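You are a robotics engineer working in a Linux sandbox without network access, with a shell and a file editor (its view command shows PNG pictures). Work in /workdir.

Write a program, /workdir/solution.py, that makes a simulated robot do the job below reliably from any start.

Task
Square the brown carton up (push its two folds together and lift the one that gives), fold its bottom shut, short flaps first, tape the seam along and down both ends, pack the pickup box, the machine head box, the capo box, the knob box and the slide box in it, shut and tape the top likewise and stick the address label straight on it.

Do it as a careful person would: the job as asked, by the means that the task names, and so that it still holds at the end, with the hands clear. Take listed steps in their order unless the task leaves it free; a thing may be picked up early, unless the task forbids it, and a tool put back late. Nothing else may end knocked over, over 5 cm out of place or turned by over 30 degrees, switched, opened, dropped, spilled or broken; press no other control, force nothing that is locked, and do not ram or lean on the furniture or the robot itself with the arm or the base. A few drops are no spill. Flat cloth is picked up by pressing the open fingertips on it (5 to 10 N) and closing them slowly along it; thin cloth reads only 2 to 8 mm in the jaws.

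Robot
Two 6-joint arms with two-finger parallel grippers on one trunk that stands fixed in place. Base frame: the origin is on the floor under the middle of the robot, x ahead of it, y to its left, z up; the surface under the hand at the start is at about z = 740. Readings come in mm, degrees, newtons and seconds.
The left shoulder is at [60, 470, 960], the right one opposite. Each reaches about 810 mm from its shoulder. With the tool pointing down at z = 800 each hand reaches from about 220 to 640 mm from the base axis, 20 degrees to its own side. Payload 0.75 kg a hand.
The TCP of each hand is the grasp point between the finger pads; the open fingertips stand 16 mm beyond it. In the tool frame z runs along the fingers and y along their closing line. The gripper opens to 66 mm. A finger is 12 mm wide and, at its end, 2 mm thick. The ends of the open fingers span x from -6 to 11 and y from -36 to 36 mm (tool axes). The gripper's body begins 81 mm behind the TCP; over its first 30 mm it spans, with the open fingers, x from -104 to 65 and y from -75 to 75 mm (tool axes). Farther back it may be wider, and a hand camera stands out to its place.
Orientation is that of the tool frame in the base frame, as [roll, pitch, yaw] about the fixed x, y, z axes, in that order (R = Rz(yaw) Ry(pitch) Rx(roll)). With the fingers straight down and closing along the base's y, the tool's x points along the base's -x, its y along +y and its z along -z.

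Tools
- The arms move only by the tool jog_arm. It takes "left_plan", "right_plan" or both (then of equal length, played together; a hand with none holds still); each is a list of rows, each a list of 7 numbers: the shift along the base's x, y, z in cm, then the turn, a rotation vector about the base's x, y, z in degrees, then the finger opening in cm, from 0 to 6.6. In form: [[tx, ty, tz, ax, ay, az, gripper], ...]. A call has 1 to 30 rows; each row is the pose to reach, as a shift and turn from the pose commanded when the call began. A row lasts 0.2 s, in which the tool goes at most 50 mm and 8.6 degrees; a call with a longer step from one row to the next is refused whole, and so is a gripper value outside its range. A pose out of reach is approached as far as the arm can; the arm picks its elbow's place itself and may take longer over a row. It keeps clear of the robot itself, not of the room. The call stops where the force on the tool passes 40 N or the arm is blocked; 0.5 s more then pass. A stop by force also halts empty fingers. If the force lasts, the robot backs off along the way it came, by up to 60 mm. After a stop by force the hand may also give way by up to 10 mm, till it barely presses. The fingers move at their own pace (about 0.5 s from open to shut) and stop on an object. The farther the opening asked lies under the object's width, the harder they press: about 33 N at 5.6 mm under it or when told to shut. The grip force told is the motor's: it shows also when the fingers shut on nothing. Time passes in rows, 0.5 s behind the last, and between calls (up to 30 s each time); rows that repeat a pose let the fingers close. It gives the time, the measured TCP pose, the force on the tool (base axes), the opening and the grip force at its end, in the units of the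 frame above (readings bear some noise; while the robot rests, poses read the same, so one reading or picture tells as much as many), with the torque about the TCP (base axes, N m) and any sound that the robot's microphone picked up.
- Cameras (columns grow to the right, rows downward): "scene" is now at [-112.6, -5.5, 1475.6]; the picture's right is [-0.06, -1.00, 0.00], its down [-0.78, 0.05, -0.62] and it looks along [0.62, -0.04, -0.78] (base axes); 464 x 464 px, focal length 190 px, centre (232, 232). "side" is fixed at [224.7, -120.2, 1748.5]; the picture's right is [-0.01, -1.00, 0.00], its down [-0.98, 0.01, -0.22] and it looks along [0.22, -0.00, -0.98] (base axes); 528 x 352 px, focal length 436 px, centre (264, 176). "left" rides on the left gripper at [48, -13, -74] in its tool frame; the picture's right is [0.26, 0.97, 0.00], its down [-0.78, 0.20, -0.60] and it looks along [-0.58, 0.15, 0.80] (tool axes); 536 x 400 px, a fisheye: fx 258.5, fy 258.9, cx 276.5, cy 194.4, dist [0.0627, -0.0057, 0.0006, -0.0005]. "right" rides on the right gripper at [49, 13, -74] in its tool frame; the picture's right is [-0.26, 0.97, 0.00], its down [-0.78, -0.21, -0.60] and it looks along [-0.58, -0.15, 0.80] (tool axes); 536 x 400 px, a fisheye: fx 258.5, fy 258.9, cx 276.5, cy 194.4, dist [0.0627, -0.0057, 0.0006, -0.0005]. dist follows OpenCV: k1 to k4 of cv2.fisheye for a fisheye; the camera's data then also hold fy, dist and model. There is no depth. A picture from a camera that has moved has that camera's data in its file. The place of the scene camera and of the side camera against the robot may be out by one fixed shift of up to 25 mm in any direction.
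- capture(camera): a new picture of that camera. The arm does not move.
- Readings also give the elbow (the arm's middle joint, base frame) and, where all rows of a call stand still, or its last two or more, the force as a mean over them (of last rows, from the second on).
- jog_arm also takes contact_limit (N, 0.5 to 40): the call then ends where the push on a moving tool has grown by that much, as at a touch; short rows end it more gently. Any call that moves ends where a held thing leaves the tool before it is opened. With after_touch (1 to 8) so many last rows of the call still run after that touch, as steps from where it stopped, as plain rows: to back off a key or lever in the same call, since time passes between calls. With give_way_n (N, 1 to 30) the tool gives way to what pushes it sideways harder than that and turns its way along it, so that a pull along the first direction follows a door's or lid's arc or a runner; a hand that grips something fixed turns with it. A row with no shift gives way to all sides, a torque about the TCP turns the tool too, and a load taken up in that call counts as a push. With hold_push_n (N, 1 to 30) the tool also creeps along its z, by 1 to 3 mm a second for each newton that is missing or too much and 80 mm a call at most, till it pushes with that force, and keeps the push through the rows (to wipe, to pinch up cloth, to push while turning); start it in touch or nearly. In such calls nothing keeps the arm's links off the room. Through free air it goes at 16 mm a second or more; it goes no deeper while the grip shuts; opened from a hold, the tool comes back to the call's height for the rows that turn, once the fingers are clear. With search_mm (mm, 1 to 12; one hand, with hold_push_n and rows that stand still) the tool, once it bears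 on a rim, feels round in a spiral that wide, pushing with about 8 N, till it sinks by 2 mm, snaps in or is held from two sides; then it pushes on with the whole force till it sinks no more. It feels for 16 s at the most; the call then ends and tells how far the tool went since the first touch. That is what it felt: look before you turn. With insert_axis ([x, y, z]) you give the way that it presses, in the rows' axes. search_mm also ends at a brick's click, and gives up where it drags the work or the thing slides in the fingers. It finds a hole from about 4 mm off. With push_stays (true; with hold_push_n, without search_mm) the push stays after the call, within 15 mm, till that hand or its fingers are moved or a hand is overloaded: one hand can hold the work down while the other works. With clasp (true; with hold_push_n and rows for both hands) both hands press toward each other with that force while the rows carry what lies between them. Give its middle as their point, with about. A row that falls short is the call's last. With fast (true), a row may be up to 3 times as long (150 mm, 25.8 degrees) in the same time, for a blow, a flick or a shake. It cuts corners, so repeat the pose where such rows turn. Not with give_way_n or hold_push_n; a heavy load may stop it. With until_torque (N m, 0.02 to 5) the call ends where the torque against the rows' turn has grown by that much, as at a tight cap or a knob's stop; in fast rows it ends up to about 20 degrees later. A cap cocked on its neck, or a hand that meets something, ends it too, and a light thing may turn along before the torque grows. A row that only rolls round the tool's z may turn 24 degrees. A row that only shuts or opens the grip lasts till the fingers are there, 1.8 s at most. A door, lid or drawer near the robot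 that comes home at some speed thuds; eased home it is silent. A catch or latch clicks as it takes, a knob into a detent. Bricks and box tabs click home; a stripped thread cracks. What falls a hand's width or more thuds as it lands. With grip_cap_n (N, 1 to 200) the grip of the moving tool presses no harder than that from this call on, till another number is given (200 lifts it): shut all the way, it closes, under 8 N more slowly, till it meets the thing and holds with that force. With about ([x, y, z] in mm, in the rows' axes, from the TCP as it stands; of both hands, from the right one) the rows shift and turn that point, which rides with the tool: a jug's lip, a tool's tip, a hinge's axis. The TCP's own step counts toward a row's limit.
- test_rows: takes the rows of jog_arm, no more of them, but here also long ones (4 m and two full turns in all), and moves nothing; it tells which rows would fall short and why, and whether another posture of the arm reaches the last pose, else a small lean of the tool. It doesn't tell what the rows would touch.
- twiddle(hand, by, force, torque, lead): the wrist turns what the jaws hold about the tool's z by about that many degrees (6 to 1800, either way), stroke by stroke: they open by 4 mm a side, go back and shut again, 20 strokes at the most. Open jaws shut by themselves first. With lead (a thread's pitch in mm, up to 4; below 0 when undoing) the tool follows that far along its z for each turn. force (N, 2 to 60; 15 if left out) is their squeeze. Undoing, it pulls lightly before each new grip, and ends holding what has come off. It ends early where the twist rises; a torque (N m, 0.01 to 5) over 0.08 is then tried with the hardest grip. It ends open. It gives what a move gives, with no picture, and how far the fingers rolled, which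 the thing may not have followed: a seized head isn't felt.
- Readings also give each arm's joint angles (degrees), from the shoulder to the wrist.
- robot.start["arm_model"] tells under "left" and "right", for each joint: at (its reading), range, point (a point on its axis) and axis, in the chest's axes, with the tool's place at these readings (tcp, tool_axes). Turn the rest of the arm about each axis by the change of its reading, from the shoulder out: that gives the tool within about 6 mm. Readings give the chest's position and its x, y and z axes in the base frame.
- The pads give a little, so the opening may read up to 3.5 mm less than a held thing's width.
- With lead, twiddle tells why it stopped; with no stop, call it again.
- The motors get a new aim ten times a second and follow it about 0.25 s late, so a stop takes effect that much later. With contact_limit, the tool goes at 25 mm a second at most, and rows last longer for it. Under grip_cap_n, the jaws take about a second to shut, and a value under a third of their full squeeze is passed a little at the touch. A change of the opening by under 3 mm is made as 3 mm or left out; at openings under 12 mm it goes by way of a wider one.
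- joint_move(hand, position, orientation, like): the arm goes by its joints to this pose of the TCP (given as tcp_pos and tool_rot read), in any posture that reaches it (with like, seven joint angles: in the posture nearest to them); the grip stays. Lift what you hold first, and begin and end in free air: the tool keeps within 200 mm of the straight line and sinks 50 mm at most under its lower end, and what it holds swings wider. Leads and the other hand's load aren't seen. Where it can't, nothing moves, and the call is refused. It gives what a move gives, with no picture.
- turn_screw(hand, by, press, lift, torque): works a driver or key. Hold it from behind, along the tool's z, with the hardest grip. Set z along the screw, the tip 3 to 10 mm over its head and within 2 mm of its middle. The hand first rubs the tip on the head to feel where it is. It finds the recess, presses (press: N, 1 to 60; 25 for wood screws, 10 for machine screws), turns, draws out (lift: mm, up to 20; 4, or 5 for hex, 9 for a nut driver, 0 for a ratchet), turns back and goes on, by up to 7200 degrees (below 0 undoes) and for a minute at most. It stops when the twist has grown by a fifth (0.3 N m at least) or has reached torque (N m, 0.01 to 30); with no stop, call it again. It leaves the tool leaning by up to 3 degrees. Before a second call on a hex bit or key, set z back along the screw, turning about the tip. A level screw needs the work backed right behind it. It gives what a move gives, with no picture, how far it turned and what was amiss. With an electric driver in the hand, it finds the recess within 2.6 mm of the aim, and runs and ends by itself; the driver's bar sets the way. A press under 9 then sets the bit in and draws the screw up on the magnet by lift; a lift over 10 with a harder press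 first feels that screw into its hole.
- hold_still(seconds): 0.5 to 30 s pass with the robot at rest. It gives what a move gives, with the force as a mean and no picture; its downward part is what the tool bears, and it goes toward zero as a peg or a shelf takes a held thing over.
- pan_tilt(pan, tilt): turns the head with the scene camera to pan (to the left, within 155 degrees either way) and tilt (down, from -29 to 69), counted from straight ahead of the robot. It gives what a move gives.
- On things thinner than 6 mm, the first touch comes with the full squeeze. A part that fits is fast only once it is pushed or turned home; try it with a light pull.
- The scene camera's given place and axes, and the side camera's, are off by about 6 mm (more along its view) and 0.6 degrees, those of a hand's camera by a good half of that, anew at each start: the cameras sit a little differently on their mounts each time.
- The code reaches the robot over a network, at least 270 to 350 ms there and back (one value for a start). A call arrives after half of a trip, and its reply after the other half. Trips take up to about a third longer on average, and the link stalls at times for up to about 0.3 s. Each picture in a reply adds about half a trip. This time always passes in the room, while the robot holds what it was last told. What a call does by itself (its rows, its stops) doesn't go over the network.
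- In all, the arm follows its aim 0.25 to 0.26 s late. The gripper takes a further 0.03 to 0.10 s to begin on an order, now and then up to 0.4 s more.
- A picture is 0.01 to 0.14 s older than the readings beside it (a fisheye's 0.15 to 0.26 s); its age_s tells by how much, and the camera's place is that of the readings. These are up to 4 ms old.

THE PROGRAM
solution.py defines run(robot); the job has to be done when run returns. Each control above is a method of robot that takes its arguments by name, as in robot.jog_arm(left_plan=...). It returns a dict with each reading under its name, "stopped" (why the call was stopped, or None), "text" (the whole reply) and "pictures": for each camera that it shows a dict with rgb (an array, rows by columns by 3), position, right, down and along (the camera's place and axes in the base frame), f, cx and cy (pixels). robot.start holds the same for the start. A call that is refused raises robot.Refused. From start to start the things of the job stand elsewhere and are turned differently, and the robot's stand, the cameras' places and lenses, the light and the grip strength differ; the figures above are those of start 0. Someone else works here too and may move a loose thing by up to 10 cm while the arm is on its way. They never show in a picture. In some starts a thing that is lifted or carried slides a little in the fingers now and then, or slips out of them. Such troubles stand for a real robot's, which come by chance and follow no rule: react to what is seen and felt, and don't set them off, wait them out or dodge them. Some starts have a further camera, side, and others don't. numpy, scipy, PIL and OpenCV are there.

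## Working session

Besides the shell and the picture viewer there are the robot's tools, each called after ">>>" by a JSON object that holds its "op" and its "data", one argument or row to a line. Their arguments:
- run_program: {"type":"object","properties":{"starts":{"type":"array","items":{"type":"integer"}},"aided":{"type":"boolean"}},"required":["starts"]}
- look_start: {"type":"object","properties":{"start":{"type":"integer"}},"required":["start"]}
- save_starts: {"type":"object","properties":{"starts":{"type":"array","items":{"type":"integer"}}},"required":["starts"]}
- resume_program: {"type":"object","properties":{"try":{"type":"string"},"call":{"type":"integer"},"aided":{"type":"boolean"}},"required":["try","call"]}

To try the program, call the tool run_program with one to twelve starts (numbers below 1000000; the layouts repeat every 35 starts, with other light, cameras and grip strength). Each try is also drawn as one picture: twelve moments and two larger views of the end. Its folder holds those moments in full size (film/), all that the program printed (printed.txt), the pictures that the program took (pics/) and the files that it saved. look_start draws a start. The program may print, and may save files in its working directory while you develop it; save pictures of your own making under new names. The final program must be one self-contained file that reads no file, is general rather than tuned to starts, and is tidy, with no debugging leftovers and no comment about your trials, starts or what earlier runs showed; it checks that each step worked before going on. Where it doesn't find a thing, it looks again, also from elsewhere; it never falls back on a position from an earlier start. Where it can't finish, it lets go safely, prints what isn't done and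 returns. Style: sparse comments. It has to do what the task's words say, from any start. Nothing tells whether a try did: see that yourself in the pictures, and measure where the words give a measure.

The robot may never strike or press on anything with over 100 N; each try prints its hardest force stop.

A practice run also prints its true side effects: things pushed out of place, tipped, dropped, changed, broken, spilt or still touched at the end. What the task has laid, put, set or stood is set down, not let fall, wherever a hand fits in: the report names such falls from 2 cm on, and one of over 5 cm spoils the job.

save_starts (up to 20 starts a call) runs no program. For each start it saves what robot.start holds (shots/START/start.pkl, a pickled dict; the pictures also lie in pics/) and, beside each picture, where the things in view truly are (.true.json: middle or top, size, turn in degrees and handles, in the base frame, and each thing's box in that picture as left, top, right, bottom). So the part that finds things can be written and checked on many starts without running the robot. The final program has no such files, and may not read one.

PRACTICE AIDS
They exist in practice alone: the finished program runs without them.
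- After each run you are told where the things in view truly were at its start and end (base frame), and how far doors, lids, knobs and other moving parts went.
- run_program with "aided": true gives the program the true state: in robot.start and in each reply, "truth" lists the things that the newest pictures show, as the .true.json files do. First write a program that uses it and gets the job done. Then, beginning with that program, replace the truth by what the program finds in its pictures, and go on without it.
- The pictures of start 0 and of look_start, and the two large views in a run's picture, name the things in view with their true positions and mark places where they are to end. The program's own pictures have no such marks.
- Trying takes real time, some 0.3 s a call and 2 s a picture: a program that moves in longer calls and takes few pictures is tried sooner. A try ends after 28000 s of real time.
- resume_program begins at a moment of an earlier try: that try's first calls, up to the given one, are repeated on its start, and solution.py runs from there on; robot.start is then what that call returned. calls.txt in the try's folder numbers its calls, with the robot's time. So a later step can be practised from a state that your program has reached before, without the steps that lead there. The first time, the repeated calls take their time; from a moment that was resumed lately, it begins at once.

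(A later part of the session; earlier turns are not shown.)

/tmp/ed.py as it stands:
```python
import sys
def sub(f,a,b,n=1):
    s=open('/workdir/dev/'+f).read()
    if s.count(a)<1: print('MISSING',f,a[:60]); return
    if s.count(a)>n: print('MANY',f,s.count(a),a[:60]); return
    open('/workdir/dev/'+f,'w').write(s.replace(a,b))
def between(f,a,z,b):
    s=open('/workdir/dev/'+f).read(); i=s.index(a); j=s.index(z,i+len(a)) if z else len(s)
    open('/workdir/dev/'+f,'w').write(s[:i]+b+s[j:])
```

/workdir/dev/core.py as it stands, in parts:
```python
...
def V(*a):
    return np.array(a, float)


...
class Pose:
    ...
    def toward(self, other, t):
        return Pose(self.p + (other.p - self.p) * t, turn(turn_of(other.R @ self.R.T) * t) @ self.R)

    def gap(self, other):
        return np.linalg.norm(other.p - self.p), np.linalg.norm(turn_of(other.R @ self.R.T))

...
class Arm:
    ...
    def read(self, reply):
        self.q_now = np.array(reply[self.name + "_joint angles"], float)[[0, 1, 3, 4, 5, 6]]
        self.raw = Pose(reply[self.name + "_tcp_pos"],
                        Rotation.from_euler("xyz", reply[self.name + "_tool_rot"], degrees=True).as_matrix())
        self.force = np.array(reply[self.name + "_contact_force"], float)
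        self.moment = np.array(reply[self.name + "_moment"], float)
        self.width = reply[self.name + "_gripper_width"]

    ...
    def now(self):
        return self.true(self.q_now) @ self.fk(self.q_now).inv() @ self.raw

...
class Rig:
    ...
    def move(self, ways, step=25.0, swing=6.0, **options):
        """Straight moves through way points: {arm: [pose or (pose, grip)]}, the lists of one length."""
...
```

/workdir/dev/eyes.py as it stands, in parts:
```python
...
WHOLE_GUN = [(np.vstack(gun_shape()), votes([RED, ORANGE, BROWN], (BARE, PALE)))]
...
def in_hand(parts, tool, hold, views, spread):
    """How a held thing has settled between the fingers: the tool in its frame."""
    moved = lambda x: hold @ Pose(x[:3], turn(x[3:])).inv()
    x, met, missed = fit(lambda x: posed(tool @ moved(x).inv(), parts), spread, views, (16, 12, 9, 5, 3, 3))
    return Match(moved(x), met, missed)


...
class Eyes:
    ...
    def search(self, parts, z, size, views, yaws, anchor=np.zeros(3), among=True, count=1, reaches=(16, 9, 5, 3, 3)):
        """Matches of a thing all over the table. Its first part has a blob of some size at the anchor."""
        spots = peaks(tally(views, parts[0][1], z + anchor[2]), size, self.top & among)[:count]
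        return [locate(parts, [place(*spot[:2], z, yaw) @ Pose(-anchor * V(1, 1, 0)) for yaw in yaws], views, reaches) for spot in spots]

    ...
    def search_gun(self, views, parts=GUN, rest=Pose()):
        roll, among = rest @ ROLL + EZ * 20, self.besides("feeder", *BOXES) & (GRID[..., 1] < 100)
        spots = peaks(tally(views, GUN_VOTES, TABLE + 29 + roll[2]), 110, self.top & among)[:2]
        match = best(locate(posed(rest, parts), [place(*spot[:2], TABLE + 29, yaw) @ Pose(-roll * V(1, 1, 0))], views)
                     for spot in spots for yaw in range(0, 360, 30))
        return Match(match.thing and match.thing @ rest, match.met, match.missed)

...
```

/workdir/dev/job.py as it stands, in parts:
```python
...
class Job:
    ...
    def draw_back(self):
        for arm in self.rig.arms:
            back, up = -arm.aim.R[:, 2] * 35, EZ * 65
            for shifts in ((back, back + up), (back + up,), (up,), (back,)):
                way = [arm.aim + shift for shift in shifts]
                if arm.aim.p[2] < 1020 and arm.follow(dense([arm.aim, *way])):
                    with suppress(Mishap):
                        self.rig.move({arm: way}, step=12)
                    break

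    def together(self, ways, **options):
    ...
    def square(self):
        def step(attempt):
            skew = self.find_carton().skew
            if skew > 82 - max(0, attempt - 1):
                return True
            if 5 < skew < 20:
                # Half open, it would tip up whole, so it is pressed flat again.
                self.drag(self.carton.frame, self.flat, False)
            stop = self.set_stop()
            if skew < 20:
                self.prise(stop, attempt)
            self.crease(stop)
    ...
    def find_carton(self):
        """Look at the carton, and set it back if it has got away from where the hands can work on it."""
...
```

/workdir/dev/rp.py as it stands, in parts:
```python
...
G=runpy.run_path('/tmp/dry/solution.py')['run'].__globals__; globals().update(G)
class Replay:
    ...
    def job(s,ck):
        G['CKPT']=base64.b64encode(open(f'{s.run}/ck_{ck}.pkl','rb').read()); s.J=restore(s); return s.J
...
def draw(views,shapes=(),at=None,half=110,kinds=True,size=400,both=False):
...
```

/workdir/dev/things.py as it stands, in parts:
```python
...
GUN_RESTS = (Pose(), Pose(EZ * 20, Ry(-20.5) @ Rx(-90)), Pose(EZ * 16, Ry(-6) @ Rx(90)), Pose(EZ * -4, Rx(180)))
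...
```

View /workdir/v/a.png

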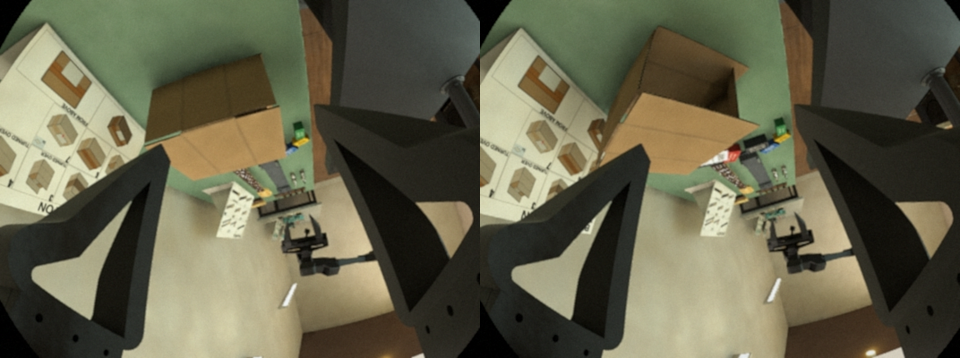

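```bash
cd /workdir; python3 - <<'E'
exec(open('/tmp/ed.py').read())
sub('core.py','''                    if not re.search(arm.name + r" hand out of reach.*: row \\d+ \\(.*short by \\d\\.", reply["text"]):
''','''                    slight = re.search(arm.name + r" hand out of reach.*: row \\d+ \\(.*short by \\d\\.", reply["text"])
                    if not slight or arm.now.gap(arm.aim)[0] > 28:
''')
sub('job.py','''                        self.rig.move({arm: way}, step=12)
                    break
''','''                        self.rig.move({arm: way}, step=12)
                        break
''')
sub('job.py','''            skew = self.find_carton().skew
            if skew > 82 - max(0, attempt - 1):
''','''            skew = self.find_carton().skew
            if skew > 77:
''')
E
cat > dev/x1.py <<'E'
_crease_plans = crease_plans
def crease_plans(tube):
    return [[near, fold[:3] + [fold[2].toward(fold[3], 0.9)], back[1:]] for near, fold, back in _crease_plans(tube)]
E
cat dev/mk.sh; bash dev/mk.sh -c runs/115_start130/ck_2.pkl,runs/115_start121/ck_2.pkl,runs/115_start128/ck_2.pkl -l 5 stub.py x1.py
```

```text
#!/bin/bash
# mk.sh [-c ckpt.pkl,ckpt.pkl] [-l last | -l +count] files...
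cd /workdir/dev; CK=None; LAST=99
if [ "$1" = "-c" ]; then CK="["; for f in ${2//,/ }; do CK="$CK'$(base64 -w0 /workdir/$f)',"; python3 -c "import pickle;print('$f: resume at call',pickle.load(open('/workdir/$f','rb')))"; done; CK="$CK]"; shift; shift; fi
if [ "$1" = "-l" ]; then LAST=$2; shift; shift; fi
(cat core.py aid.py; echo "CKPT=$CK; LAST='$LAST'"; cat things.py sight.py eyes.py plans.py job.py "$@") > ../solution.py; python3 -m py_compile ../solution.py; cp ../solution.py /tmp/dry/
runs/115_start130/ck_2.pkl: resume at call 275
runs/115_start121/ck_2.pkl: resume at call 217
runs/115_start128/ck_2.pkl: resume at call 218
```

>>> {"op": "resume_program", "data": {
  "try": "115_start130",
  "call": 275,
  "aided": true
}}

```text
start 130: the program ran to its end; ended at 1593 s after 526 calls; force stops 0; side effects: none; picture: runs/116_start130/film.png
truly, at the start (base frame, mm): brown carton middle [411.0, -191.0, 742.0], turned -69.0 degrees; pickup box middle [313.0, 223.0, 759.0], turned -87.0 degrees; brown carton inside top [369.0, -208.0, 823.0], turned -69.0 degrees; machine head box middle [409.0, 158.0, 756.0], turned -169.0 degrees; capo box middle [295.0, 84.0, 753.0], turned 176.0 degrees; knob box middle [411.0, 8.0, 754.0], turned 37.0 degrees; slide box middle [550.0, -8.0, 756.0], turned -155.0 degrees; address label middle [533.0, 125.0, 815.0], turned -107.0 degrees; label feeder middle [558.0, 118.0, 777.0], turned -107.0 degrees; brown carton back bottom flap middle [384.0, -373.0, 751.0], turned to 0.0 degrees (shut 90.0, open 0.0); brown carton back wall middle [469.0, -340.0, 751.0], turned to 178.0 degrees (shut 90.0, open 0.0); brown carton front bottom flap middle [326.0, -225.0, 742.0], turned to 0.0 degrees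 (shut 90.0, open 0.0); brown carton left bottom flap middle [315.0, -186.0, 748.0], turned to 0.0 degrees (shut 90.0, open 0.0); brown carton left wall middle [396.0, -154.0, 748.0], turned to 2.0 degrees (shut 90.0, open 0.0); brown carton back top flap middle [554.0, -307.0, 751.0], turned to 0.0 degrees (shut 90.0, open 0.0); brown carton front top flap middle [496.0, -158.0, 742.0], turned to 0.0 degrees (shut 90.0, open 0.0)
truly, at the end (base frame, mm): brown carton middle [314.0, -234.0, 871.0], turned -49.0 degrees; pickup box middle [382.0, 252.0, 759.0], turned -179.0 degrees; brown carton inside top [376.0, -181.0, 916.0], turned -49.0 degrees; machine head box middle [489.0, 270.0, 756.0], turned -119.0 degrees; capo box middle [339.0, 328.0, 753.0], turned -149.0 degrees; knob box middle [279.0, 264.0, 754.0], turned 31.0 degrees; slide box middle [280.0, 186.0, 756.0], turned -91.0 degrees; address label middle [533.0, 125.0, 815.0], turned -107.0 degrees; brown carton right bottom flap middle [432.0, -244.0, 918.0], turned to 89.9 degrees (shut 90.0, open 0.0); brown carton right wall middle [458.0, -275.0, 871.0], turned to 87.6 degrees (shut 90.0, open 0.0); brown carton front bottom flap middle [345.0, -207.0, 922.0], turned to 90.2 degrees (shut 90.0, open 0.0); brown carton left bottom flap middle [324.0, -123.0, 918.0], turned to 89.9 degrees (shut 90.0, open 0.0); brown carton left wall middle [299.0, -91.0, 871.0], turned to 87.6 degrees (shut 90.0, open 0.0); label feeder middle [558.0, 118.0, 777.0], turned -107.0 degrees; brown carton back bottom flap middle [412.0, -159.0, 922.0], turned to 90.2 degrees (shut 90.0, open 0.0); brown carton back wall middle [442.0, -132.0, 871.0], turned to 92.4 degrees (shut 90.0, open 0.0)
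truly, parts that move: brown carton back bottom flap turns from 90 (shut) to 0 (open) degrees: 0 at the start, -2.1 to 90.3 on the way, 90.2 at the end; brown carton back wall turns from 90 (shut) to 0 (open) degrees: 178 at the start, 87.6 to 178 on the way, 92.4 at the end; brown carton front bottom flap turns from 90 (shut) to 0 (open) degrees: 0 at the start, -5.1 to 90.3 on the way, 90.2 at the end; brown carton left bottom flap turns from 90 (shut) to 0 (open) degrees: 0 at the start, 0 to 99.7 on the way, 89.9 at the end; brown carton left wall turns from 90 (shut) to 0 (open) degrees: 2 at the start, 2 to 92.4 on the way, 87.6 at the end; brown carton back top flap turns from 90 (shut) to 0 (open) degrees: 0 at the start, 0 to 2.2 on the way, 0.7 at the end; brown carton front top flap turns from 90 (shut) to 0 (open) degrees: 0 at the start, -1.6 to 1.7 on the way, 0.1 at the end; brown carton left top flap turns from 90 (shut) to 0 (open) degrees: 0 at the start, 0 to 0.9 on the way, 0.7 at the end
trying again: a long flap isn't down
```

>>> {"op": "resume_program", "data": {
  "try": "115_start121",
  "call": 217,
  "aided": true
}}

```text
start 121: the program ran to its end; ended at 1499 s after 548 calls; force stops 0; side effects: none; picture: runs/117_start121/film.png
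truly, at the start (base frame, mm): brown carton middle [362.0, -279.0, 742.0], turned -58.0 degrees; pickup box middle [339.0, 173.0, 759.0], turned 68.0 degrees; brown carton inside top [324.0, -303.0, 823.0], turned -58.0 degrees; machine head box middle [408.0, 35.0, 756.0], turned -103.0 degrees; capo box middle [307.0, -5.0, 753.0], turned 91.0 degrees; knob box middle [537.0, -139.0, 754.0], turned -70.0 degrees; slide box middle [516.0, 190.0, 756.0], turned 115.0 degrees; address label middle [537.0, 39.0, 815.0], turned -73.0 degrees; brown carton left wall middle [341.0, -245.0, 748.0], turned to 2.0 degrees (shut 90.0, open 0.0); brown carton left bottom flap middle [267.0, -291.0, 748.0], turned to 0.0 degrees (shut 90.0, open 0.0); brown carton front bottom flap middle [285.0, -328.0, 742.0], turned to 0.0 degrees (shut 90.0, open 0.0); brown carton back wall middle [446.0, -415.0, 751.0], turned to 178.0 degrees (shut 90.0, open 0.0); brown carton left top flap middle [415.0, -199.0, 748.0], turned to 0.0 degrees (shut 90.0, open 0.0); brown carton front top flap middle [440.0, -231.0, 742.0], turned to 0.0 degrees (shut 90.0, open 0.0); brown carton back bottom flap middle [369.0, -463.0, 751.0], turned to 0.0 degrees (shut 90.0, open 0.0); brown carton back top flap middle [524.0, -367.0, 751.0], turned to 0.0 degrees (shut 90.0, open 0.0)
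truly, at the end (base frame, mm): brown carton middle [314.0, -230.0, 871.0], turned -49.0 degrees; pickup box middle [339.0, 173.0, 759.0], turned 68.0 degrees; brown carton inside top [376.0, -177.0, 916.0], turned -49.0 degrees; machine head box middle [435.0, 211.0, 756.0], turned -90.0 degrees; capo box middle [346.0, 267.0, 753.0], turned 1.0 degrees; knob box middle [345.0, 345.0, 754.0], turned -179.0 degrees; slide box middle [516.0, 190.0, 756.0], turned 115.0 degrees; address label middle [537.0, 39.0, 815.0], turned -73.0 degrees; brown carton right bottom flap middle [432.0, -240.0, 918.0], turned to 89.8 degrees (shut 90.0, open 0.0); brown carton right wall middle [458.0, -271.0, 871.0], turned to 87.6 degrees (shut 90.0, open 0.0); brown carton front bottom flap middle [345.0, -204.0, 922.0], turned to 90.1 degrees (shut 90.0, open 0.0); brown carton back bottom flap middle [411.0, -155.0, 922.0], turned to 90.1 degrees (shut 90.0, open 0.0); brown carton left bottom flap middle [324.0, -119.0, 918.0], turned to 89.8 degrees (shut 90.0, open 0.0); brown carton left wall middle [298.0, -87.0, 871.0], turned to 87.6 degrees (shut 90.0, open 0.0); label feeder middle [562.0, 47.0, 777.0], turned -73.0 degrees; brown carton right top flap middle [457.0, -272.0, 784.0], turned to -0.0 degrees (shut 90.0, open 0.0)
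truly, parts that move: brown carton left wall turns from 90 (shut) to 0 (open) degrees: 2 at the start, 2 to 91.9 on the way, 87.6 at the end; brown carton left bottom flap turns from 90 (shut) to 0 (open) degrees: 0 at the start, 0 to 93.7 on the way, 89.8 at the end; brown carton front bottom flap turns from 90 (shut) to 0 (open) degrees: 0 at the start, -8.3 to 90.3 on the way, 90.1 at the end; brown carton back wall turns from 90 (shut) to 0 (open) degrees: 178 at the start, 88.1 to 178 on the way, 92.4 at the end; brown carton left top flap turns from 90 (shut) to 0 (open) degrees: 0 at the start, 0 to 0 on the way, 0 at the end; brown carton front top flap turns from 90 (shut) to 0 (open) degrees: 0 at the start, 0 to 1.9 on the way, 0.5 at the end; brown carton back bottom flap turns from 90 (shut) to 0 (open) degrees: 0 at the start, -2.5 to 90.3 on the way, 90.1 at the end; brown carton back top flap turns from 90 (shut) to 0 (open) degrees: 0 at the start, 0 to 1.8 on the way, 0.7 at the end
trying again: stopped in row 29 (right hand): the held thing left the tool; the commanded pose is now the measured one
trying again: the tape gun isn't to be seen
```

```bash
cd /workdir; for r in 116_start130 117_start121; do grep -h "^creased\|see carton\|=====\|MISHAP\|^short flaps\|^wedge\|^near flap\|^far flap\|^upended\|rests\|see gun\|SHOVE\|STOP\|hoisted" runs/$r/log.txt | /tmp/f 175 | sed -n '6,48p'; echo; done
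```

```text
 see carton #318 208/6 [415. -98.4] -84 L skew 28(27.6) flaps [0. 0. 0. 0.]([0.0, 0.0, 0.2, None]) err[-7.7 -3. ] 0.2
 see carton #337 176/10 [417.9 -96.8] -83 L skew 89(89.6) flaps [ 2. -0. -2. 1.]([0.0, -0.0, 0.2, 0.0]) err[-7.8 -1.2] -0.2
creased #341 l e[-0.5 -4.8 -3.8] F[-6.9 -4.1 1.5] w0 r e[-4.7 5.1 17.8] F[ 3.6 -3.1 17.7] w47 | C[427, -96, 742] yaw-83.2 lbf=50.5 lw=92.2 rt
STOP stopped in row 4 (right hand): the held thing left the tool; the commanded pose is now the measured one []
 see carton #352 207/21 [416. -80.7] -84 L skew 72(72.9) flaps [23. 1. -5. -5.]([23.2, -0.0, None, 0.0])
 see carton #360 175/29 [414.7 -81.8] -84 L skew 73(72.9) flaps [21. 2. -2. -9.]([23.2, None, -5.0, 0.0])
 see carton #372 153/16 [416.9 -85.6] -84 L skew 72(72.2) flaps [ 21. 3. -4. -19.]([22.7, -0.0, -5.1, 0.0])
 see carton #387 177/12 [419.2 -85.2] -83 L skew 90(90.0) flaps [22. -0. -2. 1.]([21.8, -0.0, 0.0, 0.0])
creased #390 l e[-0.7 -3.7 -4.4] F[-6.5 -4.5 2.5] w0 r e[-4.7 5.7 17.7] F[ 3.2 -2.2 18.1] w47 | C[428, -84, 742] yaw-83 lbf=51.3 lw=92.3 rtf=
STOP stopped in row 4 (right hand): the held thing left the tool; the commanded pose is now the measured one []
 see carton #401 204/16 [418.5 -85.6] -84 L skew 75(75.7) flaps [24. 0. -4. -4.]([24.7, -0.0, None, 0.0])
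 see carton #409 181/18 [417.7 -86.8] -83 L skew 76(75.7) flaps [28. 2. -2. -9.]([24.7, None, -4.1, 0.0])
 see carton #422 146/18 [419.8 -91.7] -83 L skew 74(74.4) flaps [ 23. 2. -5. -17.]([24.2, -0.0, -4.6, 0.0])
 see carton #440 170/13 [422.3 -91.7] -82 L skew 90(90.1) flaps [25. -0. -3. 1.]([23.4, -0.0, 0.0, 0.0])
creased #443 l e[-0.9 -4.1 -4.9] F[-6.7 -3.4 3.1] w0 r e[-3.5 5.6 17.7] F[ 2.3 -4.3 17.3] w47 | C[431, -90, 742] yaw-82 lbf=50.5 lw=91.7 rtf=
STOP stopped in row 5 (right hand): the held thing left the tool; the commanded pose is now the measured one []
 see carton #454 203/12 [419.1 -79.6] -83 L skew 74(74.6) flaps [26. 0. -4. -4.]([25.6, -0.0, None, 0.0])
 see carton #460 172/24 [418.2 -80.8] -83 L skew 74(74.6) flaps [25. 2. -2. -5.]([25.6, None, -5.0, 0.0])
 see carton #472 153/17 [420.7 -84.2] -83 L skew 74(74.1) flaps [ 24. 2. -5. -10.]([25.1, -0.0, -5.1, 0.0])
 see carton #488 172/9 [422.7 -84.6] -81 L skew 90(90.1) flaps [26. -0. -2. 1.]([24.3, -0.0, 0.0, 0.0])
creased #491 l e[-0.3 -2.9 -4.6] F[-7.1 -3.1 2.2] w0 r e[-3.7 6.4 17.8] F[ 2.6 -1.4 16.8] w47 | C[432, -83, 742] yaw-81 lbf=51.9 lw=92
STOP stopped in row 4 (right hand): the held thing left the tool; the commanded pose is now the measured one []
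 see carton #502 191/21 [423. -85.3] -81 L skew 77(77.3) flaps [26. 1. -3. -3.]([26.6, -0.0, None, 0.0])
 see carton #512 172/19 [422.2 -86.3] -82 L skew 77(77.3) flaps [28. 2. -2. -6.]([26.6, None, -3.9, 0.0])
 see carton #528 150/14 [425.2 -90.9] -81 L skew 76(76.2) flaps [ 25. 2. -6. -12.]([26.0, -0.0, -4.3, 0.0])
 see carton #542 179/13 [425.3 -91.6] -81 L skew 90(90.2) flaps [27. -0. -3. 1.]([25.4, -0.0, 0.0, 0.0])
creased #545 l e[-0.1 -4.6 -3.7] F[-6.8 -4.2 2.4] w0 r e[-4.4 5.8 17.6] F[ 3.3 -3. 18. ] w47 | C[434, -90, 742] yaw-81 lbf=51.1 lw=92.1 rtf=
STOP stopped in row 5 (right hand): the held thing left the tool; the commanded pose is now the measured one []
 see carton #556 197/18 [422.1 -82.5] -82 L skew 77(77.4) flaps [27. 1. -4. -4.]([26.9, -0.0, None, 0.0])
 see carton #563 171/17 [421.1 -83.4] -82 L skew 77(77.4) flaps [29. 2. -2. -6.]([26.9, None, -3.9, 0.0])
 see carton #577 149/14 [424.1 -85.9] -82 L skew 76(76.5) flaps [ 26. 2. -5. -11.]([26.4, -0.0, -4.2, 0.0])
 see carton #596 170/8 [424.4 -87.] -81 L skew 90(90.3) flaps [28. -0. -2. 1.]([25.7, -0.0, 0.0, 0.1])
creased #599 l e[-0.8 -4.1 -3.2] F[-7.5 -3.7 1.5] w0 r e[-3.7 6.6 17.4] F[ 3.2 -3.7 17.5] w47 | C[433, -86, 742] yaw-81 lbf=50.9 lw=92 rt
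STOP stopped in row 5 (right hand): the held thing left the tool; the commanded pose is now the measured one []
 see carton #610 199/18 [422.9 -88.2] -82 L skew 77(77.7) flaps [27. 2. -3. -3.]([27.1, -0.0, None, 0.1])
===== 3 stand it bottom up t 1189.6 call 610
 see carton #614 197/14 [423.1 -88.2] -82 L skew 77(77.7) flaps [27. 1. -4. -4.]([27.1, -0.0, None, 0.1])
upended #621 r e[ 0.3 -0.8 -0.4] F[-1.8 1.9 2.7] w2 | C[298, -214, 872] yaw-51 tilt89.8 fbf=-4.4 lbf=26.7 lw=76.3 
 see carton #629 168/11 [ 361.9 -180.7 922. ] -52 S skew 76(76.1) flaps [27. -1. -3. -0.]([26.6, -0.0, -4.5, 1.0]) err[-12.6 -3.2] -0.6
===== 4 fold the bottom shut t 1227.0 call 629
 see carton #633 166/10 [ 361.9 -180.6 922. ] -52 S skew 76(76.1) flaps [27. -1. -4. -0.]([26.6, -0.0, -4.5, 1.0]) err[-12.6 -3.1] -0.7
short flaps #639 l e[4.4 2.4 9.4] F[ 2.9 -0.4 7.2] w66 r e[7.8 2.5 7.4] F[2.9 0.4 9.4] w66 | C[313, -234, 871] yaw-48 tilt90 bbf=-2.1 fbf=-1.5 lbf=80.4.8 lw=87.4 rbf=8
wedge #640 l e[ 1.8 3. -0.3] F[1.6 0.1 3.3] w66 r e[3.1 3.2 9.6] F[-0.9 1.5 12.8] w62 | C[313, -232, 871] yaw-48 tilt90 bbf=-1.5 fbf=-1.5 lbf=93.8 lw=87.5 rbf=76.7 

 see carton #259 188/4 [ 397.9 -209.] -102 L skew 27(26.4) flaps [-0. -0. 0. -0.]([0.0, 0.0, 0.3, None]) err[-0.3 -5.6] -0.6
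 see carton #272 193/5 [ 400.6 -209.7] -101 L skew 89(89.7) flaps [ 1. -0. -2. 0.]([0.0, 0.0, 0.3, 0.0]) err[-0.6 -5.3] 0.1
creased #276 l e[-1.1 -3.6 -4.1] F[-7.9 -6.5 1.8] w0 r e[-3.6 5.3 16.2] F[ 2.7 -2.7 25.3] w48 | C[402, -204, 742] yaw-101.3 lbf=52.4 lw=91.4 r
STOP stopped in row 5 (right hand): the held thing left the tool; the commanded pose is now the measured one []
 see carton #287 203/13 [ 402.7 -197.5] -101 L skew 75(74.6) flaps [47. 2. -0. -5.]([23.9, 0.0, None, 0.0])
 see carton #293 185/7 [ 403.4 -197.5] -102 L skew 75(74.6) flaps [46. 1. -2. -5.]([23.9, None, -4.4, 0.0])
 see carton #303 152/9 [ 403.6 -203.9] -102 L skew 73(73.3) flaps [46. 2. -4. -3.]([23.4, 0.0, -4.8, None])
 see carton #314 184/7 [ 404.9 -205.7] -101 L skew 90(90.6) flaps [45. -1. -2. -1.]([22.6, 0.0, None, 0.0])
creased #318 l e[-0.9 -3.9 -5.1] F[-7.1 -7. 1.6] w0 r e[-3.7 6.4 16. ] F[ 2. -2.7 25.8] w47 | C[406, -200, 742] yaw-101.7 lbf=52.1 lw=91.3 r
STOP stopped in row 5 (right hand): the held thing left the tool; the commanded pose is now the measured one []
 see carton #329 219/6 [ 406.3 -192.] -102 L skew 76(75.8) flaps [47. 1. -1. -4.]([25.2, 0.0, None, 0.0])
 see carton #335 178/11 [ 406.9 -192.2] -102 L skew 76(75.8) flaps [46. 1. -2. -5.]([25.2, None, -4.3, 0.0])
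 see carton #345 152/9 [ 406.6 -198.9] -102 L skew 74(74.5) flaps [46. 2. -5. -5.]([24.7, 0.0, -4.7, None])
 see carton #357 173/10 [ 408.9 -199.3] -101 L skew 89(89.4) flaps [45. -0. -3. -1.]([24.0, 0.0, None, 0.0])
creased #361 l e[-0.3 -2.4 -4.8] F[-6.8 -6.2 1.5] w0 r e[-3. 6.2 16.1] F[ 4. -0.5 24.2] w47 | C[410, -194, 742] yaw-100 lbf=53.8 lw=91.5 rtf
STOP stopped in row 4 (right hand): the held thing left the tool; the commanded pose is now the measured one []
 see carton #372 214/13 [ 405.9 -184.5] -102 L skew 75(75.6) flaps [47. 2. -0. -4.]([26.6, 0.0, None, 0.0])
 see carton #380 180/10 [ 407.6 -185.] -102 L skew 75(75.6) flaps [46. 0. -5. -5.]([26.6, None, -4.8, 0.0])
 see carton #391 139/15 [ 407.3 -192.2] -102 L skew 74(75.0) flaps [ 46. 1. -6. -10.]([26.1, 0.0, -4.9, None])
 see carton #402 186/8 [ 408.3 -192.4] -101 L skew 89(89.4) flaps [45. -1. -2. -0.]([25.4, 0.0, None, 0.0])
creased #406 l e[ 0.1 -3.3 -4.2] F[-5.9 -5.7 1.9] w0 r e[-2.9 6.2 16.3] F[ 4.1 0.3 22.4] w47 | C[409, -187, 742] yaw-100.2 lbf=53.4 lw=91.5 r
STOP stopped in row 5 (right hand): the held thing left the tool; the commanded pose is now the measured one []
 see carton #417 208/14 [ 409.6 -178.6] -101 L skew 77(76.6) flaps [47. 0. -2. -3.]([27.3, 0.0, None, 0.0])
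 see carton #423 177/7 [ 410.8 -178.9] -101 L skew 77(76.6) flaps [46. 0. -1. -4.]([27.3, None, -4.5, 0.0])
 see carton #434 139/13 [ 411.9 -184.] -102 L skew 76(76.0) flaps [ 46. 0. -6. -12.]([26.8, 0.0, -4.6, None])
 see carton #449 180/9 [ 411.3 -183.7] -101 L skew 89(89.5) flaps [46. -1. -3. -0.]([26.2, 0.0, None, 0.0])
creased #453 l e[-0.3 -2.7 -3.8] F[-6.5 -5. 1.7] w0 r e[-2.3 5.9 16.3] F[ 3.5 -0.4 22.2] w47 | C[412, -178, 742] yaw-101.2 lbf=53.4 lw=91.1 r
STOP stopped in row 6 (right hand): the held thing left the tool; the commanded pose is now the measured one []
 see carton #464 174/58 [ 407.9 -156.7] -100 L skew 71(70.1) flaps [47. 3. -1. -1.]([28.3, 0.0, None, 0.0])
 see carton #473 160/32 [ 408.5 -156.5] -100 L skew 71(70.1) flaps [47. 3. -3. -1.]([28.3, None, -8.3, 0.0])
 see carton #486 135/30 [ 408.2 -163.6] -100 L skew 70(71.1) flaps [47. 3. -2. -1.]([27.3, 0.0, -7.4, None])
 see carton #500 188/12 [ 411. -168.9] -99 L skew 92(91.9) flaps [45. -1. -1. -0.]([25.9, 0.0, 0.6, 0.1])
creased #504 l e[-0.6 -3.5 -5.6] F[-7.4 -4.3 2. ] w0 r e[-5.5 6.7 16.1] F[ 0.9 -0.1 23.1] w47 | C[412, -163, 742] yaw-99.6 lbf=53.1 lw=91.7 rbf=
STOP stopped in row 4 (right hand): the held thing left the tool; the commanded pose is now the measured one []
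 see carton #515 211/23 [ 410.8 -154.9] -100 L skew 76(76.0) flaps [47. 1. -5. -4.]([28.3, 0.0, None, 0.1])
 see carton #523 179/11 [ 412. -154.7] -100 L skew 76(76.0) flaps [46. 0. -4. -4.]([28.3, None, -5.1, 0.1])
 see carton #535 135/14 [ 412.6 -161.7] -101 L skew 75(75.6) flaps [ 46. 0. -4. -14.]([27.8, 0.0, -5.1, None])
 see carton #553 180/12 [ 411.4 -163.3] -100 L skew 90(90.3) flaps [44. -1. -3. -1.]([26.9, 0.0, None, 0.1])
creased #557 l e[-0.9 -3.2 -4.5] F[-5.6 -6.2 2.3] w0 r e[-2.4 4.7 16.1] F[ 3.7 -2.2 22.6] w47 | C[412, -158, 742] yaw-100 lbf=52.3 lw=90.8
STOP stopped in row 5 (right hand): the held thing left the tool; the commanded pose is now the measured one []
 see carton #568 212/17 [ 408.6 -153.] -101 L skew 77(77.0) flaps [47. 1. -1. -4.]([28.4, 0.0, None, 0.1])
===== 3 stand it bottom up t 1069.3 call 568
 see carton #572 206/19 [ 408.5 -152.6] -101 L skew 77(77.0) flaps [46. 2. -1. -5.]([28.4, 0.0, None, 0.1])
```

```bash
cd /workdir; for r in 116_start130 117_start121; do sed -n '/===== 3/,$p' runs/$r/log.txt | grep -h "see carton\|=====\|MISHAP\|^short flaps\|^wedge\|^near flap\|^far flap\|^upended\|rests\|see gun\|SHOVE\|STOP\|hoisted"  | /tmp/f 175 | sed -n '3,24p'; echo; done
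```

```text
upended #621 r e[ 0.3 -0.8 -0.4] F[-1.8 1.9 2.7] w2 | C[298, -214, 872] yaw-51 tilt89.8 fbf=-4.4 lbf=26.7 lw=76.3 
 see carton #629 168/11 [ 361.9 -180.7 922. ] -52 S skew 76(76.1) flaps [27. -1. -3. -0.]([26.6, -0.0, -4.5, 1.0]) err[-12.6 -3.2] -0.6
===== 4 fold the bottom shut t 1227.0 call 629
 see carton #633 166/10 [ 361.9 -180.6 922. ] -52 S skew 76(76.1) flaps [27. -1. -4. -0.]([26.6, -0.0, -4.5, 1.0]) err[-12.6 -3.1] -0.7
short flaps #639 l e[4.4 2.4 9.4] F[ 2.9 -0.4 7.2] w66 r e[7.8 2.5 7.4] F[2.9 0.4 9.4] w66 | C[313, -234, 871] yaw-48 tilt90 bbf=-2.1 fbf=-1.5 lbf=80.4.8 lw=87.4 rbf=8
wedge #640 l e[ 1.8 3. -0.3] F[1.6 0.1 3.3] w66 r e[3.1 3.2 9.6] F[-0.9 1.5 12.8] w62 | C[313, -232, 871] yaw-48 tilt90 bbf=-1.5 fbf=-1.5 lbf=93.8 lw=87.5 rbf=76.7 
 see carton #646 87/8 [ 366.9 -182.5 922. ] -48 S skew 88(87.5) flaps [90. 87. -3. -2.]([94.2, 78.0, -1.5, -1.5]) err[-8.3 -3.1] -0.0
near flap #649 l e[ -5.1 -33. 52.4] F[-5. -9.3 22.5] w66 r e[7.7 6.1 5.2] F[1.5 9. 4.5] w62 | C[314, -227, 871] yaw-52 tilt90 bbf=-1.4.8 fbf=37.1 lbf=96.6 lw=87.4 r
 see carton #654 144/7 [ 406.5 -153. 922. ] -62 S skew 87(87.6) flaps [86. 71. 16. -4.]([87.9, 70.4, 14.0, -1.1]) err[-11.7 -0.9] -0.1
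MISHAP a long flap isn't down
 see carton #661 235/14 [ 407.8 -152.6 922. ] -63 S skew 88(87.6) flaps [88. 71. 15. -2.]([87.9, 70.3, 13.9, -1.1]) err[-10.8 -2.5] -0.2
 see carton #679 167/12 [ 365.8 -186.6 922. ] -51 S skew 88(87.6) flaps [88. 64. 16. -3.]([87.9, 69.9, 13.7, -1.1]) err[-10.2 -3.2] -0.8
short flaps #685 l e[-0.3 1. -0.2] F[-0.5 -1. 2.3] w66 r e[-0.2 2.6 3. ] F[-0.7 0.2 4.5] w66 | C[311, -233, 871] yaw-50 tilt90 bbf=-1.1 fbf=13.6 lbf=87.9.8 lw=8
wedge #686 l e[-0.1 1.3 -0.7] F[-2.1 0.3 1.2] w66 r e[1.2 3.3 4.4] F[-1. 0.8 6.2] w63 | C[314, -233, 871] yaw-49 tilt90 bbf=-1.1 fbf=13.6 lbf=96.3.8 lw=87.7 rbf=8
 see carton #692 76/10 [ 368.9 -186. 922. ] -50 S skew 88(87.6) flaps [90. 88. 14. -2.]([98.8, 89.1, 13.6, -1.1]) err[-7.8 -4.1] -0.5
near flap #694 l e[-0. -9.3 17.7] F[-1.5 -3.9 9.9] w66 r e[ 1.3 2.1 -0.7] F[-0. 2.3 4. ] w63 | C[314, -233, 871] yaw-49 tilt90 bbf=-1.1.6 fbf=90.3 lbf=99.7 lw=87.
 see carton #699 75/9 [ 368.1 -185.2 922. ] -49 S skew 87(87.6) flaps [85. 88. 95. -3.]([90.0, 90.0, 90.3, -1.1]) err[-9.3 -2.3] -0.3
far flap #702 l e[ 0.2 -9.9 17.4] F[-4.1 0.3 13.5] w66 r e[-0.3 3.4 8.5] F[ 1.2 0.2 10.5] w0 | C[313, -234, 871] yaw-49 tilt90 bbf=90.3 fbf=90.3.2 lbf=90.7 lw
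 see carton #710 161/7 [ 369.1 -183.2 922. ] -50 S skew 88(87.6) flaps [90. 73. 53. 46.]([88.8, 88.7, 53.0, 46.0]) err[-8.6 -3.1] -0.1
===== 5 tape the bottom t 1405.7 call 710
 see gun #713 64/2 [ 443.3 -613.8 769. ] 6 
 see gun #718 109/21 [ 443.6 -613.8 769. ] 6 err[-9.4 -1.8 0. ] 0.3 

upended #581 r e[ 0.8 -1.1 -0.4] F[-1.7 1.3 1.6] w2 | C[305, -212, 872] yaw-51 tilt88 bbf=-2 fbf=-4.6 lbf=27.9 lw=76.7 
 see carton #589 178/9 [ 376.2 -183.3 922. ] -52 S skew 77(76.6) flaps [29. -1. -2. 1.]([27.8, 0.0, -4.6, -0.1]) err[-3.4 -7. ] -0.9
===== 4 fold the bottom shut t 1108.7 call 589
 see carton #593 186/10 [ 376.2 -183.3 922. ] -52 S skew 77(76.6) flaps [29. -1. -2. 1.]([27.8, 0.0, -4.6, -0.1]) err[-3.3 -7.1] -1.0
short flaps #597 l e[ 3.4 1.8 11. ] F[ 3.2 -0.8 6.9] w66 r e[6.1 2.8 7.4] F[1.6 2.7 7.7] w66 | C[315, -235, 871] yaw-49 tilt90 bbf=-2 fbf=-1.5 lbf=79.5 lw=87.4 rbf=81
wedge #598 l e[2. 2.8 2.3] F[ 1.2 -0.3 2.2] w66 r e[3.2 4.4 8.7] F[-0.1 2.3 9.9] w62 | C[315, -234, 871] yaw-49 tilt90 bbf=-1.5 fbf=-1.5 lbf=90.9 lw=87.6 rbf=81.2 
 see carton #604 102/2 [ 378.4 -187.8 922. ] -49 S skew 87(87.6) flaps [90. 88. -3. 1.]([93.0, 83.4, -1.5, -1.4]) err[-0.2 -4.8] -0.3
near flap #607 l e[-0.2 -9.6 18.2] F[-0.8 -6. 15.6] w66 r e[4.8 4.8 4.5] F[2.1 1.5 7.3] w64 | C[314, -231, 871] yaw-50 tilt90 bbf=-1.2 fbf=90.3 lbf=93.7 lw=87.6 rbf=
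 see carton #612 99/2 [ 377.2 -186. 922. ] -50 S skew 88(87.6) flaps [89. 89. 96. -1.]([90.0, 90.0, 90.3, -1.4]) err[-1. -4.5] -0.2
far flap #615 l e[-0. -9.4 18. ] F[-4.9 -1.5 14.9] w66 r e[0.1 2.7 7. ] F[ 2.9 0.5 10.9] w0 | C[314, -231, 871] yaw-50 tilt90 bbf=90.3 fbf=90.3.3 lbf=90 lw=87.6
 see carton #623 176/5 [ 376.8 -185.1 922. ] -50 S skew 88(87.6) flaps [91. 79. 54. 45.]([88.8, 88.7, 52.9, 45.3]) err[-2.1 -6.8] -0.1
===== 5 tape the bottom t 1186.4 call 623
 see gun #626 52/2 [ 425.2 -658.5 769. ] -5 
 see gun #632 112/4 [ 425.2 -658.1 769. ] -5 err[-2.8 -2.1 0. ] 0.2 
 see gun #639 111/5 [ 425. -658.2 769. ] -5 err[-3. -2.2 0. ] 0.2 
hoisted #643 r e[-0. -2.7 -2. ] F[-0.6 -1.5 -7.3] w22 | C[314, -229, 871] yaw-50 tilt90 bbf=45.3 fbf=52.9 lbf=88.8 lw=87.6 
 see gun #649 218/68 [ 536.5 -375.7 1086.4] 136 err[-5.5 -6.7 -2.6] -1.2 [3.1 1.7]
 see carton #649 139/15 [ 377. -185.1 922. ] -50 S skew 88(87.6) flaps [92. 74. 53. 39.]([88.8, 88.7, 52.9, 45.3]) err[-1.9 -6.8] -0.1
 see carton #656 105/2 [ 376.2 -185.9 922. ] -50 S skew 88(87.6) flaps [90. 89. 91. 90.]([89.7, 89.7, 90.0, 90.0]) err[-1.7 -6.6] -0.2
 see carton #673 123/10 [ 375. -183.2 922. ] -50 S skew 88(87.6) flaps [90. 89. 89. 89.]([89.9, 89.9, 90.2, 90.1]) err[-0.8 -6.1] -0.0
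STOP stopped in row 29 (right hand): the held thing left the tool; the commanded pose is now the measured one []
MISHAP stopped in row 29 (right hand): the held thing left the tool; the commanded pose is now the measured one
```

```bash
cd /workdir; sed -i 's/            if skew > 77:/            if skew > 75:/' dev/job.py; sed -n '/STOP stopped in row 29/,$p' runs/117_start121/log.txt | /tmp/f 200 | head -50; grep -B6 "STOP stopped in row 29" runs/117_start121/log.txt | /tmp/f 200
```

```text
STOP stopped in row 29 (right hand): the held thing left the tool; the commanded pose is now the measured one []
TRAVEL MISS right stopped in row 29 (right hand): the held thing left the tool; the commanded pose is now the measured one [-13.7 0.5 82.7 -12.3 83.3 108.2] [-31.4 15.5 83.7 -10.8 86.2 122.8]
MISHAP stopped in row 29 (right hand): the held thing left the tool; the commanded pose is now the measured one
RESYNC right True [1.7 1.1 9.2]
 see gun #699 23/20 [ 371.1 -585. 769. ] -14 err[-0.9 -3. 2. ] -24.4 
 rests [(74, 153), (25, 208), (49, 243), (141, 133)] [(79, 163), (83, 183), (49, 230), (135, 135)]
 see gun #706 135/135 [ 368.3 -585. 769.1] 9 err[-3.7 -3. 2.1] -1.1 [ 0. -0. -1.]
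MISHAP the tape gun isn't to be seen
 see gun #709 22/19 [ 368.8 -585.5 769. ] -17 err[-3.2 -3.5 2. ] -26.6 
 rests [(77, 163), (34, 183), (45, 181), (131, 115)] [(73, 155), (97, 196), (85, 185), (128, 119)]
 see gun #718 128/119 [ 368.8 -585.8 766.8] 9 err[-3.2 -3.8 -0.2] -1.0 [ 0. -0. -1.]
SHOVE GUN right [ 450. -585.8 769. ] 15 [0. 0. 1.] 4
begin ready_gun right 6.1 [3] 4 [-33.8 -14.2 144. 2.4 48.7 -38.7]
shoved #726 r e[ 0.4 -1.5 2.2] F[-1.2 -0.7 8.3] w22 | C[314, -230, 871] yaw-49 tilt90 bbf=90.1 lbf=89.8 lw=87.6 
 see gun #732 47/1 [ 456.5 -584.5 769. ] 16 err[-2.5 -2.5 0. ] 0.2 
begin fetch_gun right 4.8 [2] 252 [-42.8 8.6 135.6 84.8 37.8 55.9]
 see gun #736 95/1 [ 456.6 -584.7 769. ] 16 err[-2.4 -2.7 0. ] -0.2 
 see gun #742 86/3 [ 457. -584.6 769. ] 16 err[-2. -2.6 0. ] -0.1 
gun gripped #744 r e[1.7 0.3 0.4] F[-1.7 0.4 2.7] w22 | C[314, -230, 871] yaw-49 tilt90 bbf=90.1 lbf=89.8 lw=87.6 
hoisted #746 r e[ 0.9 1.1 -3.6] F[-0.5 -0.4 -7. ] w22 | C[314, -230, 871] yaw-49 tilt90 bbf=90.1 lbf=89.8 lw=87.6 
begin return_gun right 6.6 [2] 7 [-32. 15.3 84.3 -9.8 85.2 121.9]
 see gun #751 138/41 [ 397.6 -692.4 939.4] 33 err[-4.4 -1.4 -1.6] -0.9 [0.9 1.7]
begin return_gun right 6.8 [2] 7 [-31.5 15.9 83.6 -10.7 86.5 123.4]
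gun down #757 r e[-0.5 0.8 2.3] F[-3.7 -1.8 5.4] w22 | C[314, -230, 871] yaw-49 tilt90 bbf=90.1 fbf=90.1 lbf=89.8 lw=87.6 
 see carton #765 179/12 [ 376.3 -184.6 922. ] -49 S skew 88(87.6) flaps [90. 85. 86. 88.]([89.8, 89.8, 90.1, 90.1]) err[-1.6 -5.4] -0.5
TAPE [0.74, 0.8, 0.82, 0.82, 0.65, 0.49, 0.9] [89.8 85.3 86. 87.7]
CHECKPOINT 6 765
tape #690 r e[-1.6 -2.3 0.5] F[-6.6 5. -2.2] w22 roller[-185.6 -1.6 -0.9] 1rip | C[314, -230, 871] yaw-49 tilt90 bbf=90.1.7 fbf=90.1 lbf=89.9 lw=87.6 rbf=89.9 
TEXT 691 heard: snap
tape #691 r e[-2.5 -0.5 1.5] F[-0.6 1.5 -6.2] w22 roller[-194.6 -0.1 86.8] 1rip snap | C[314, -230, 871] yaw-49 tilt90 bbf=90.1.7 fbf=90.1 lbf=89.8 lw=87.6 rbf=89.8 
begin return_gun right 9.4 [2] 7 [-31.4 15.5 83.7 -10.8 86.2 122.8]
TEXT 694 heard: thud
STOP stopped in row 29 (right hand): the held thing left the tool; the commanded pose is now the measured one []
```

```bash
cd /workdir; bash dev/mk.sh stub.py; cat > /tmp/t.py <<'E'
exec(open('/workdir/dev/rp.py').read())
R=Replay('117_start121'); J=R.job(5); E=J.eyes
ns=[n for n in sorted(R.L) if 699<n<=706]; print([(n,R.L[n][0]) for n in ns])
views=R.views(*ns)
G['check']=lambda *a:None; G['log']=print
T=R.T['red tape gun']; print(T)
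rested=[E.search_gun(views,WHOLE_GUN,rest) for rest in GUN_RESTS]
m=rested[3]; print(m.thing.p,m.thing.yaw,m.met,m.missed)
for v in views:
    mm=in_hand(WHOLE_GUN,m.thing,Pose(),[v],V(1,1,1,1,1,1)*1e-2); print(v.name,round(mm.met),round(mm.missed))
draw(views,[m.thing@WHOLE_GUN[0][0]],at=m.thing.p,half=190,both=True,size=320)
E
python3 /tmp/t.py | cut -c1-300
```

```text
[(701, 'right'), (703, 'scene'), (704, 'side'), (705, 'left'), (706, 'right')]
{'name': 'red tape gun', 'centre': [372.0, -582.0, 767.0], 'size': [307.0, 125.0, 58.0], 'yaw': 10.0, 'tilt': 176, 'foot_top_z': [726.0, 808.0], 'handles': [[277.0, -581.0, 760.0]]}
[ 369.2 -586.4  765. ] 8.051999707027646 141.41163832626114 133.142793553668
right 64 56
scene 41 0
side 38 18
left 1 55
right 0 0
```

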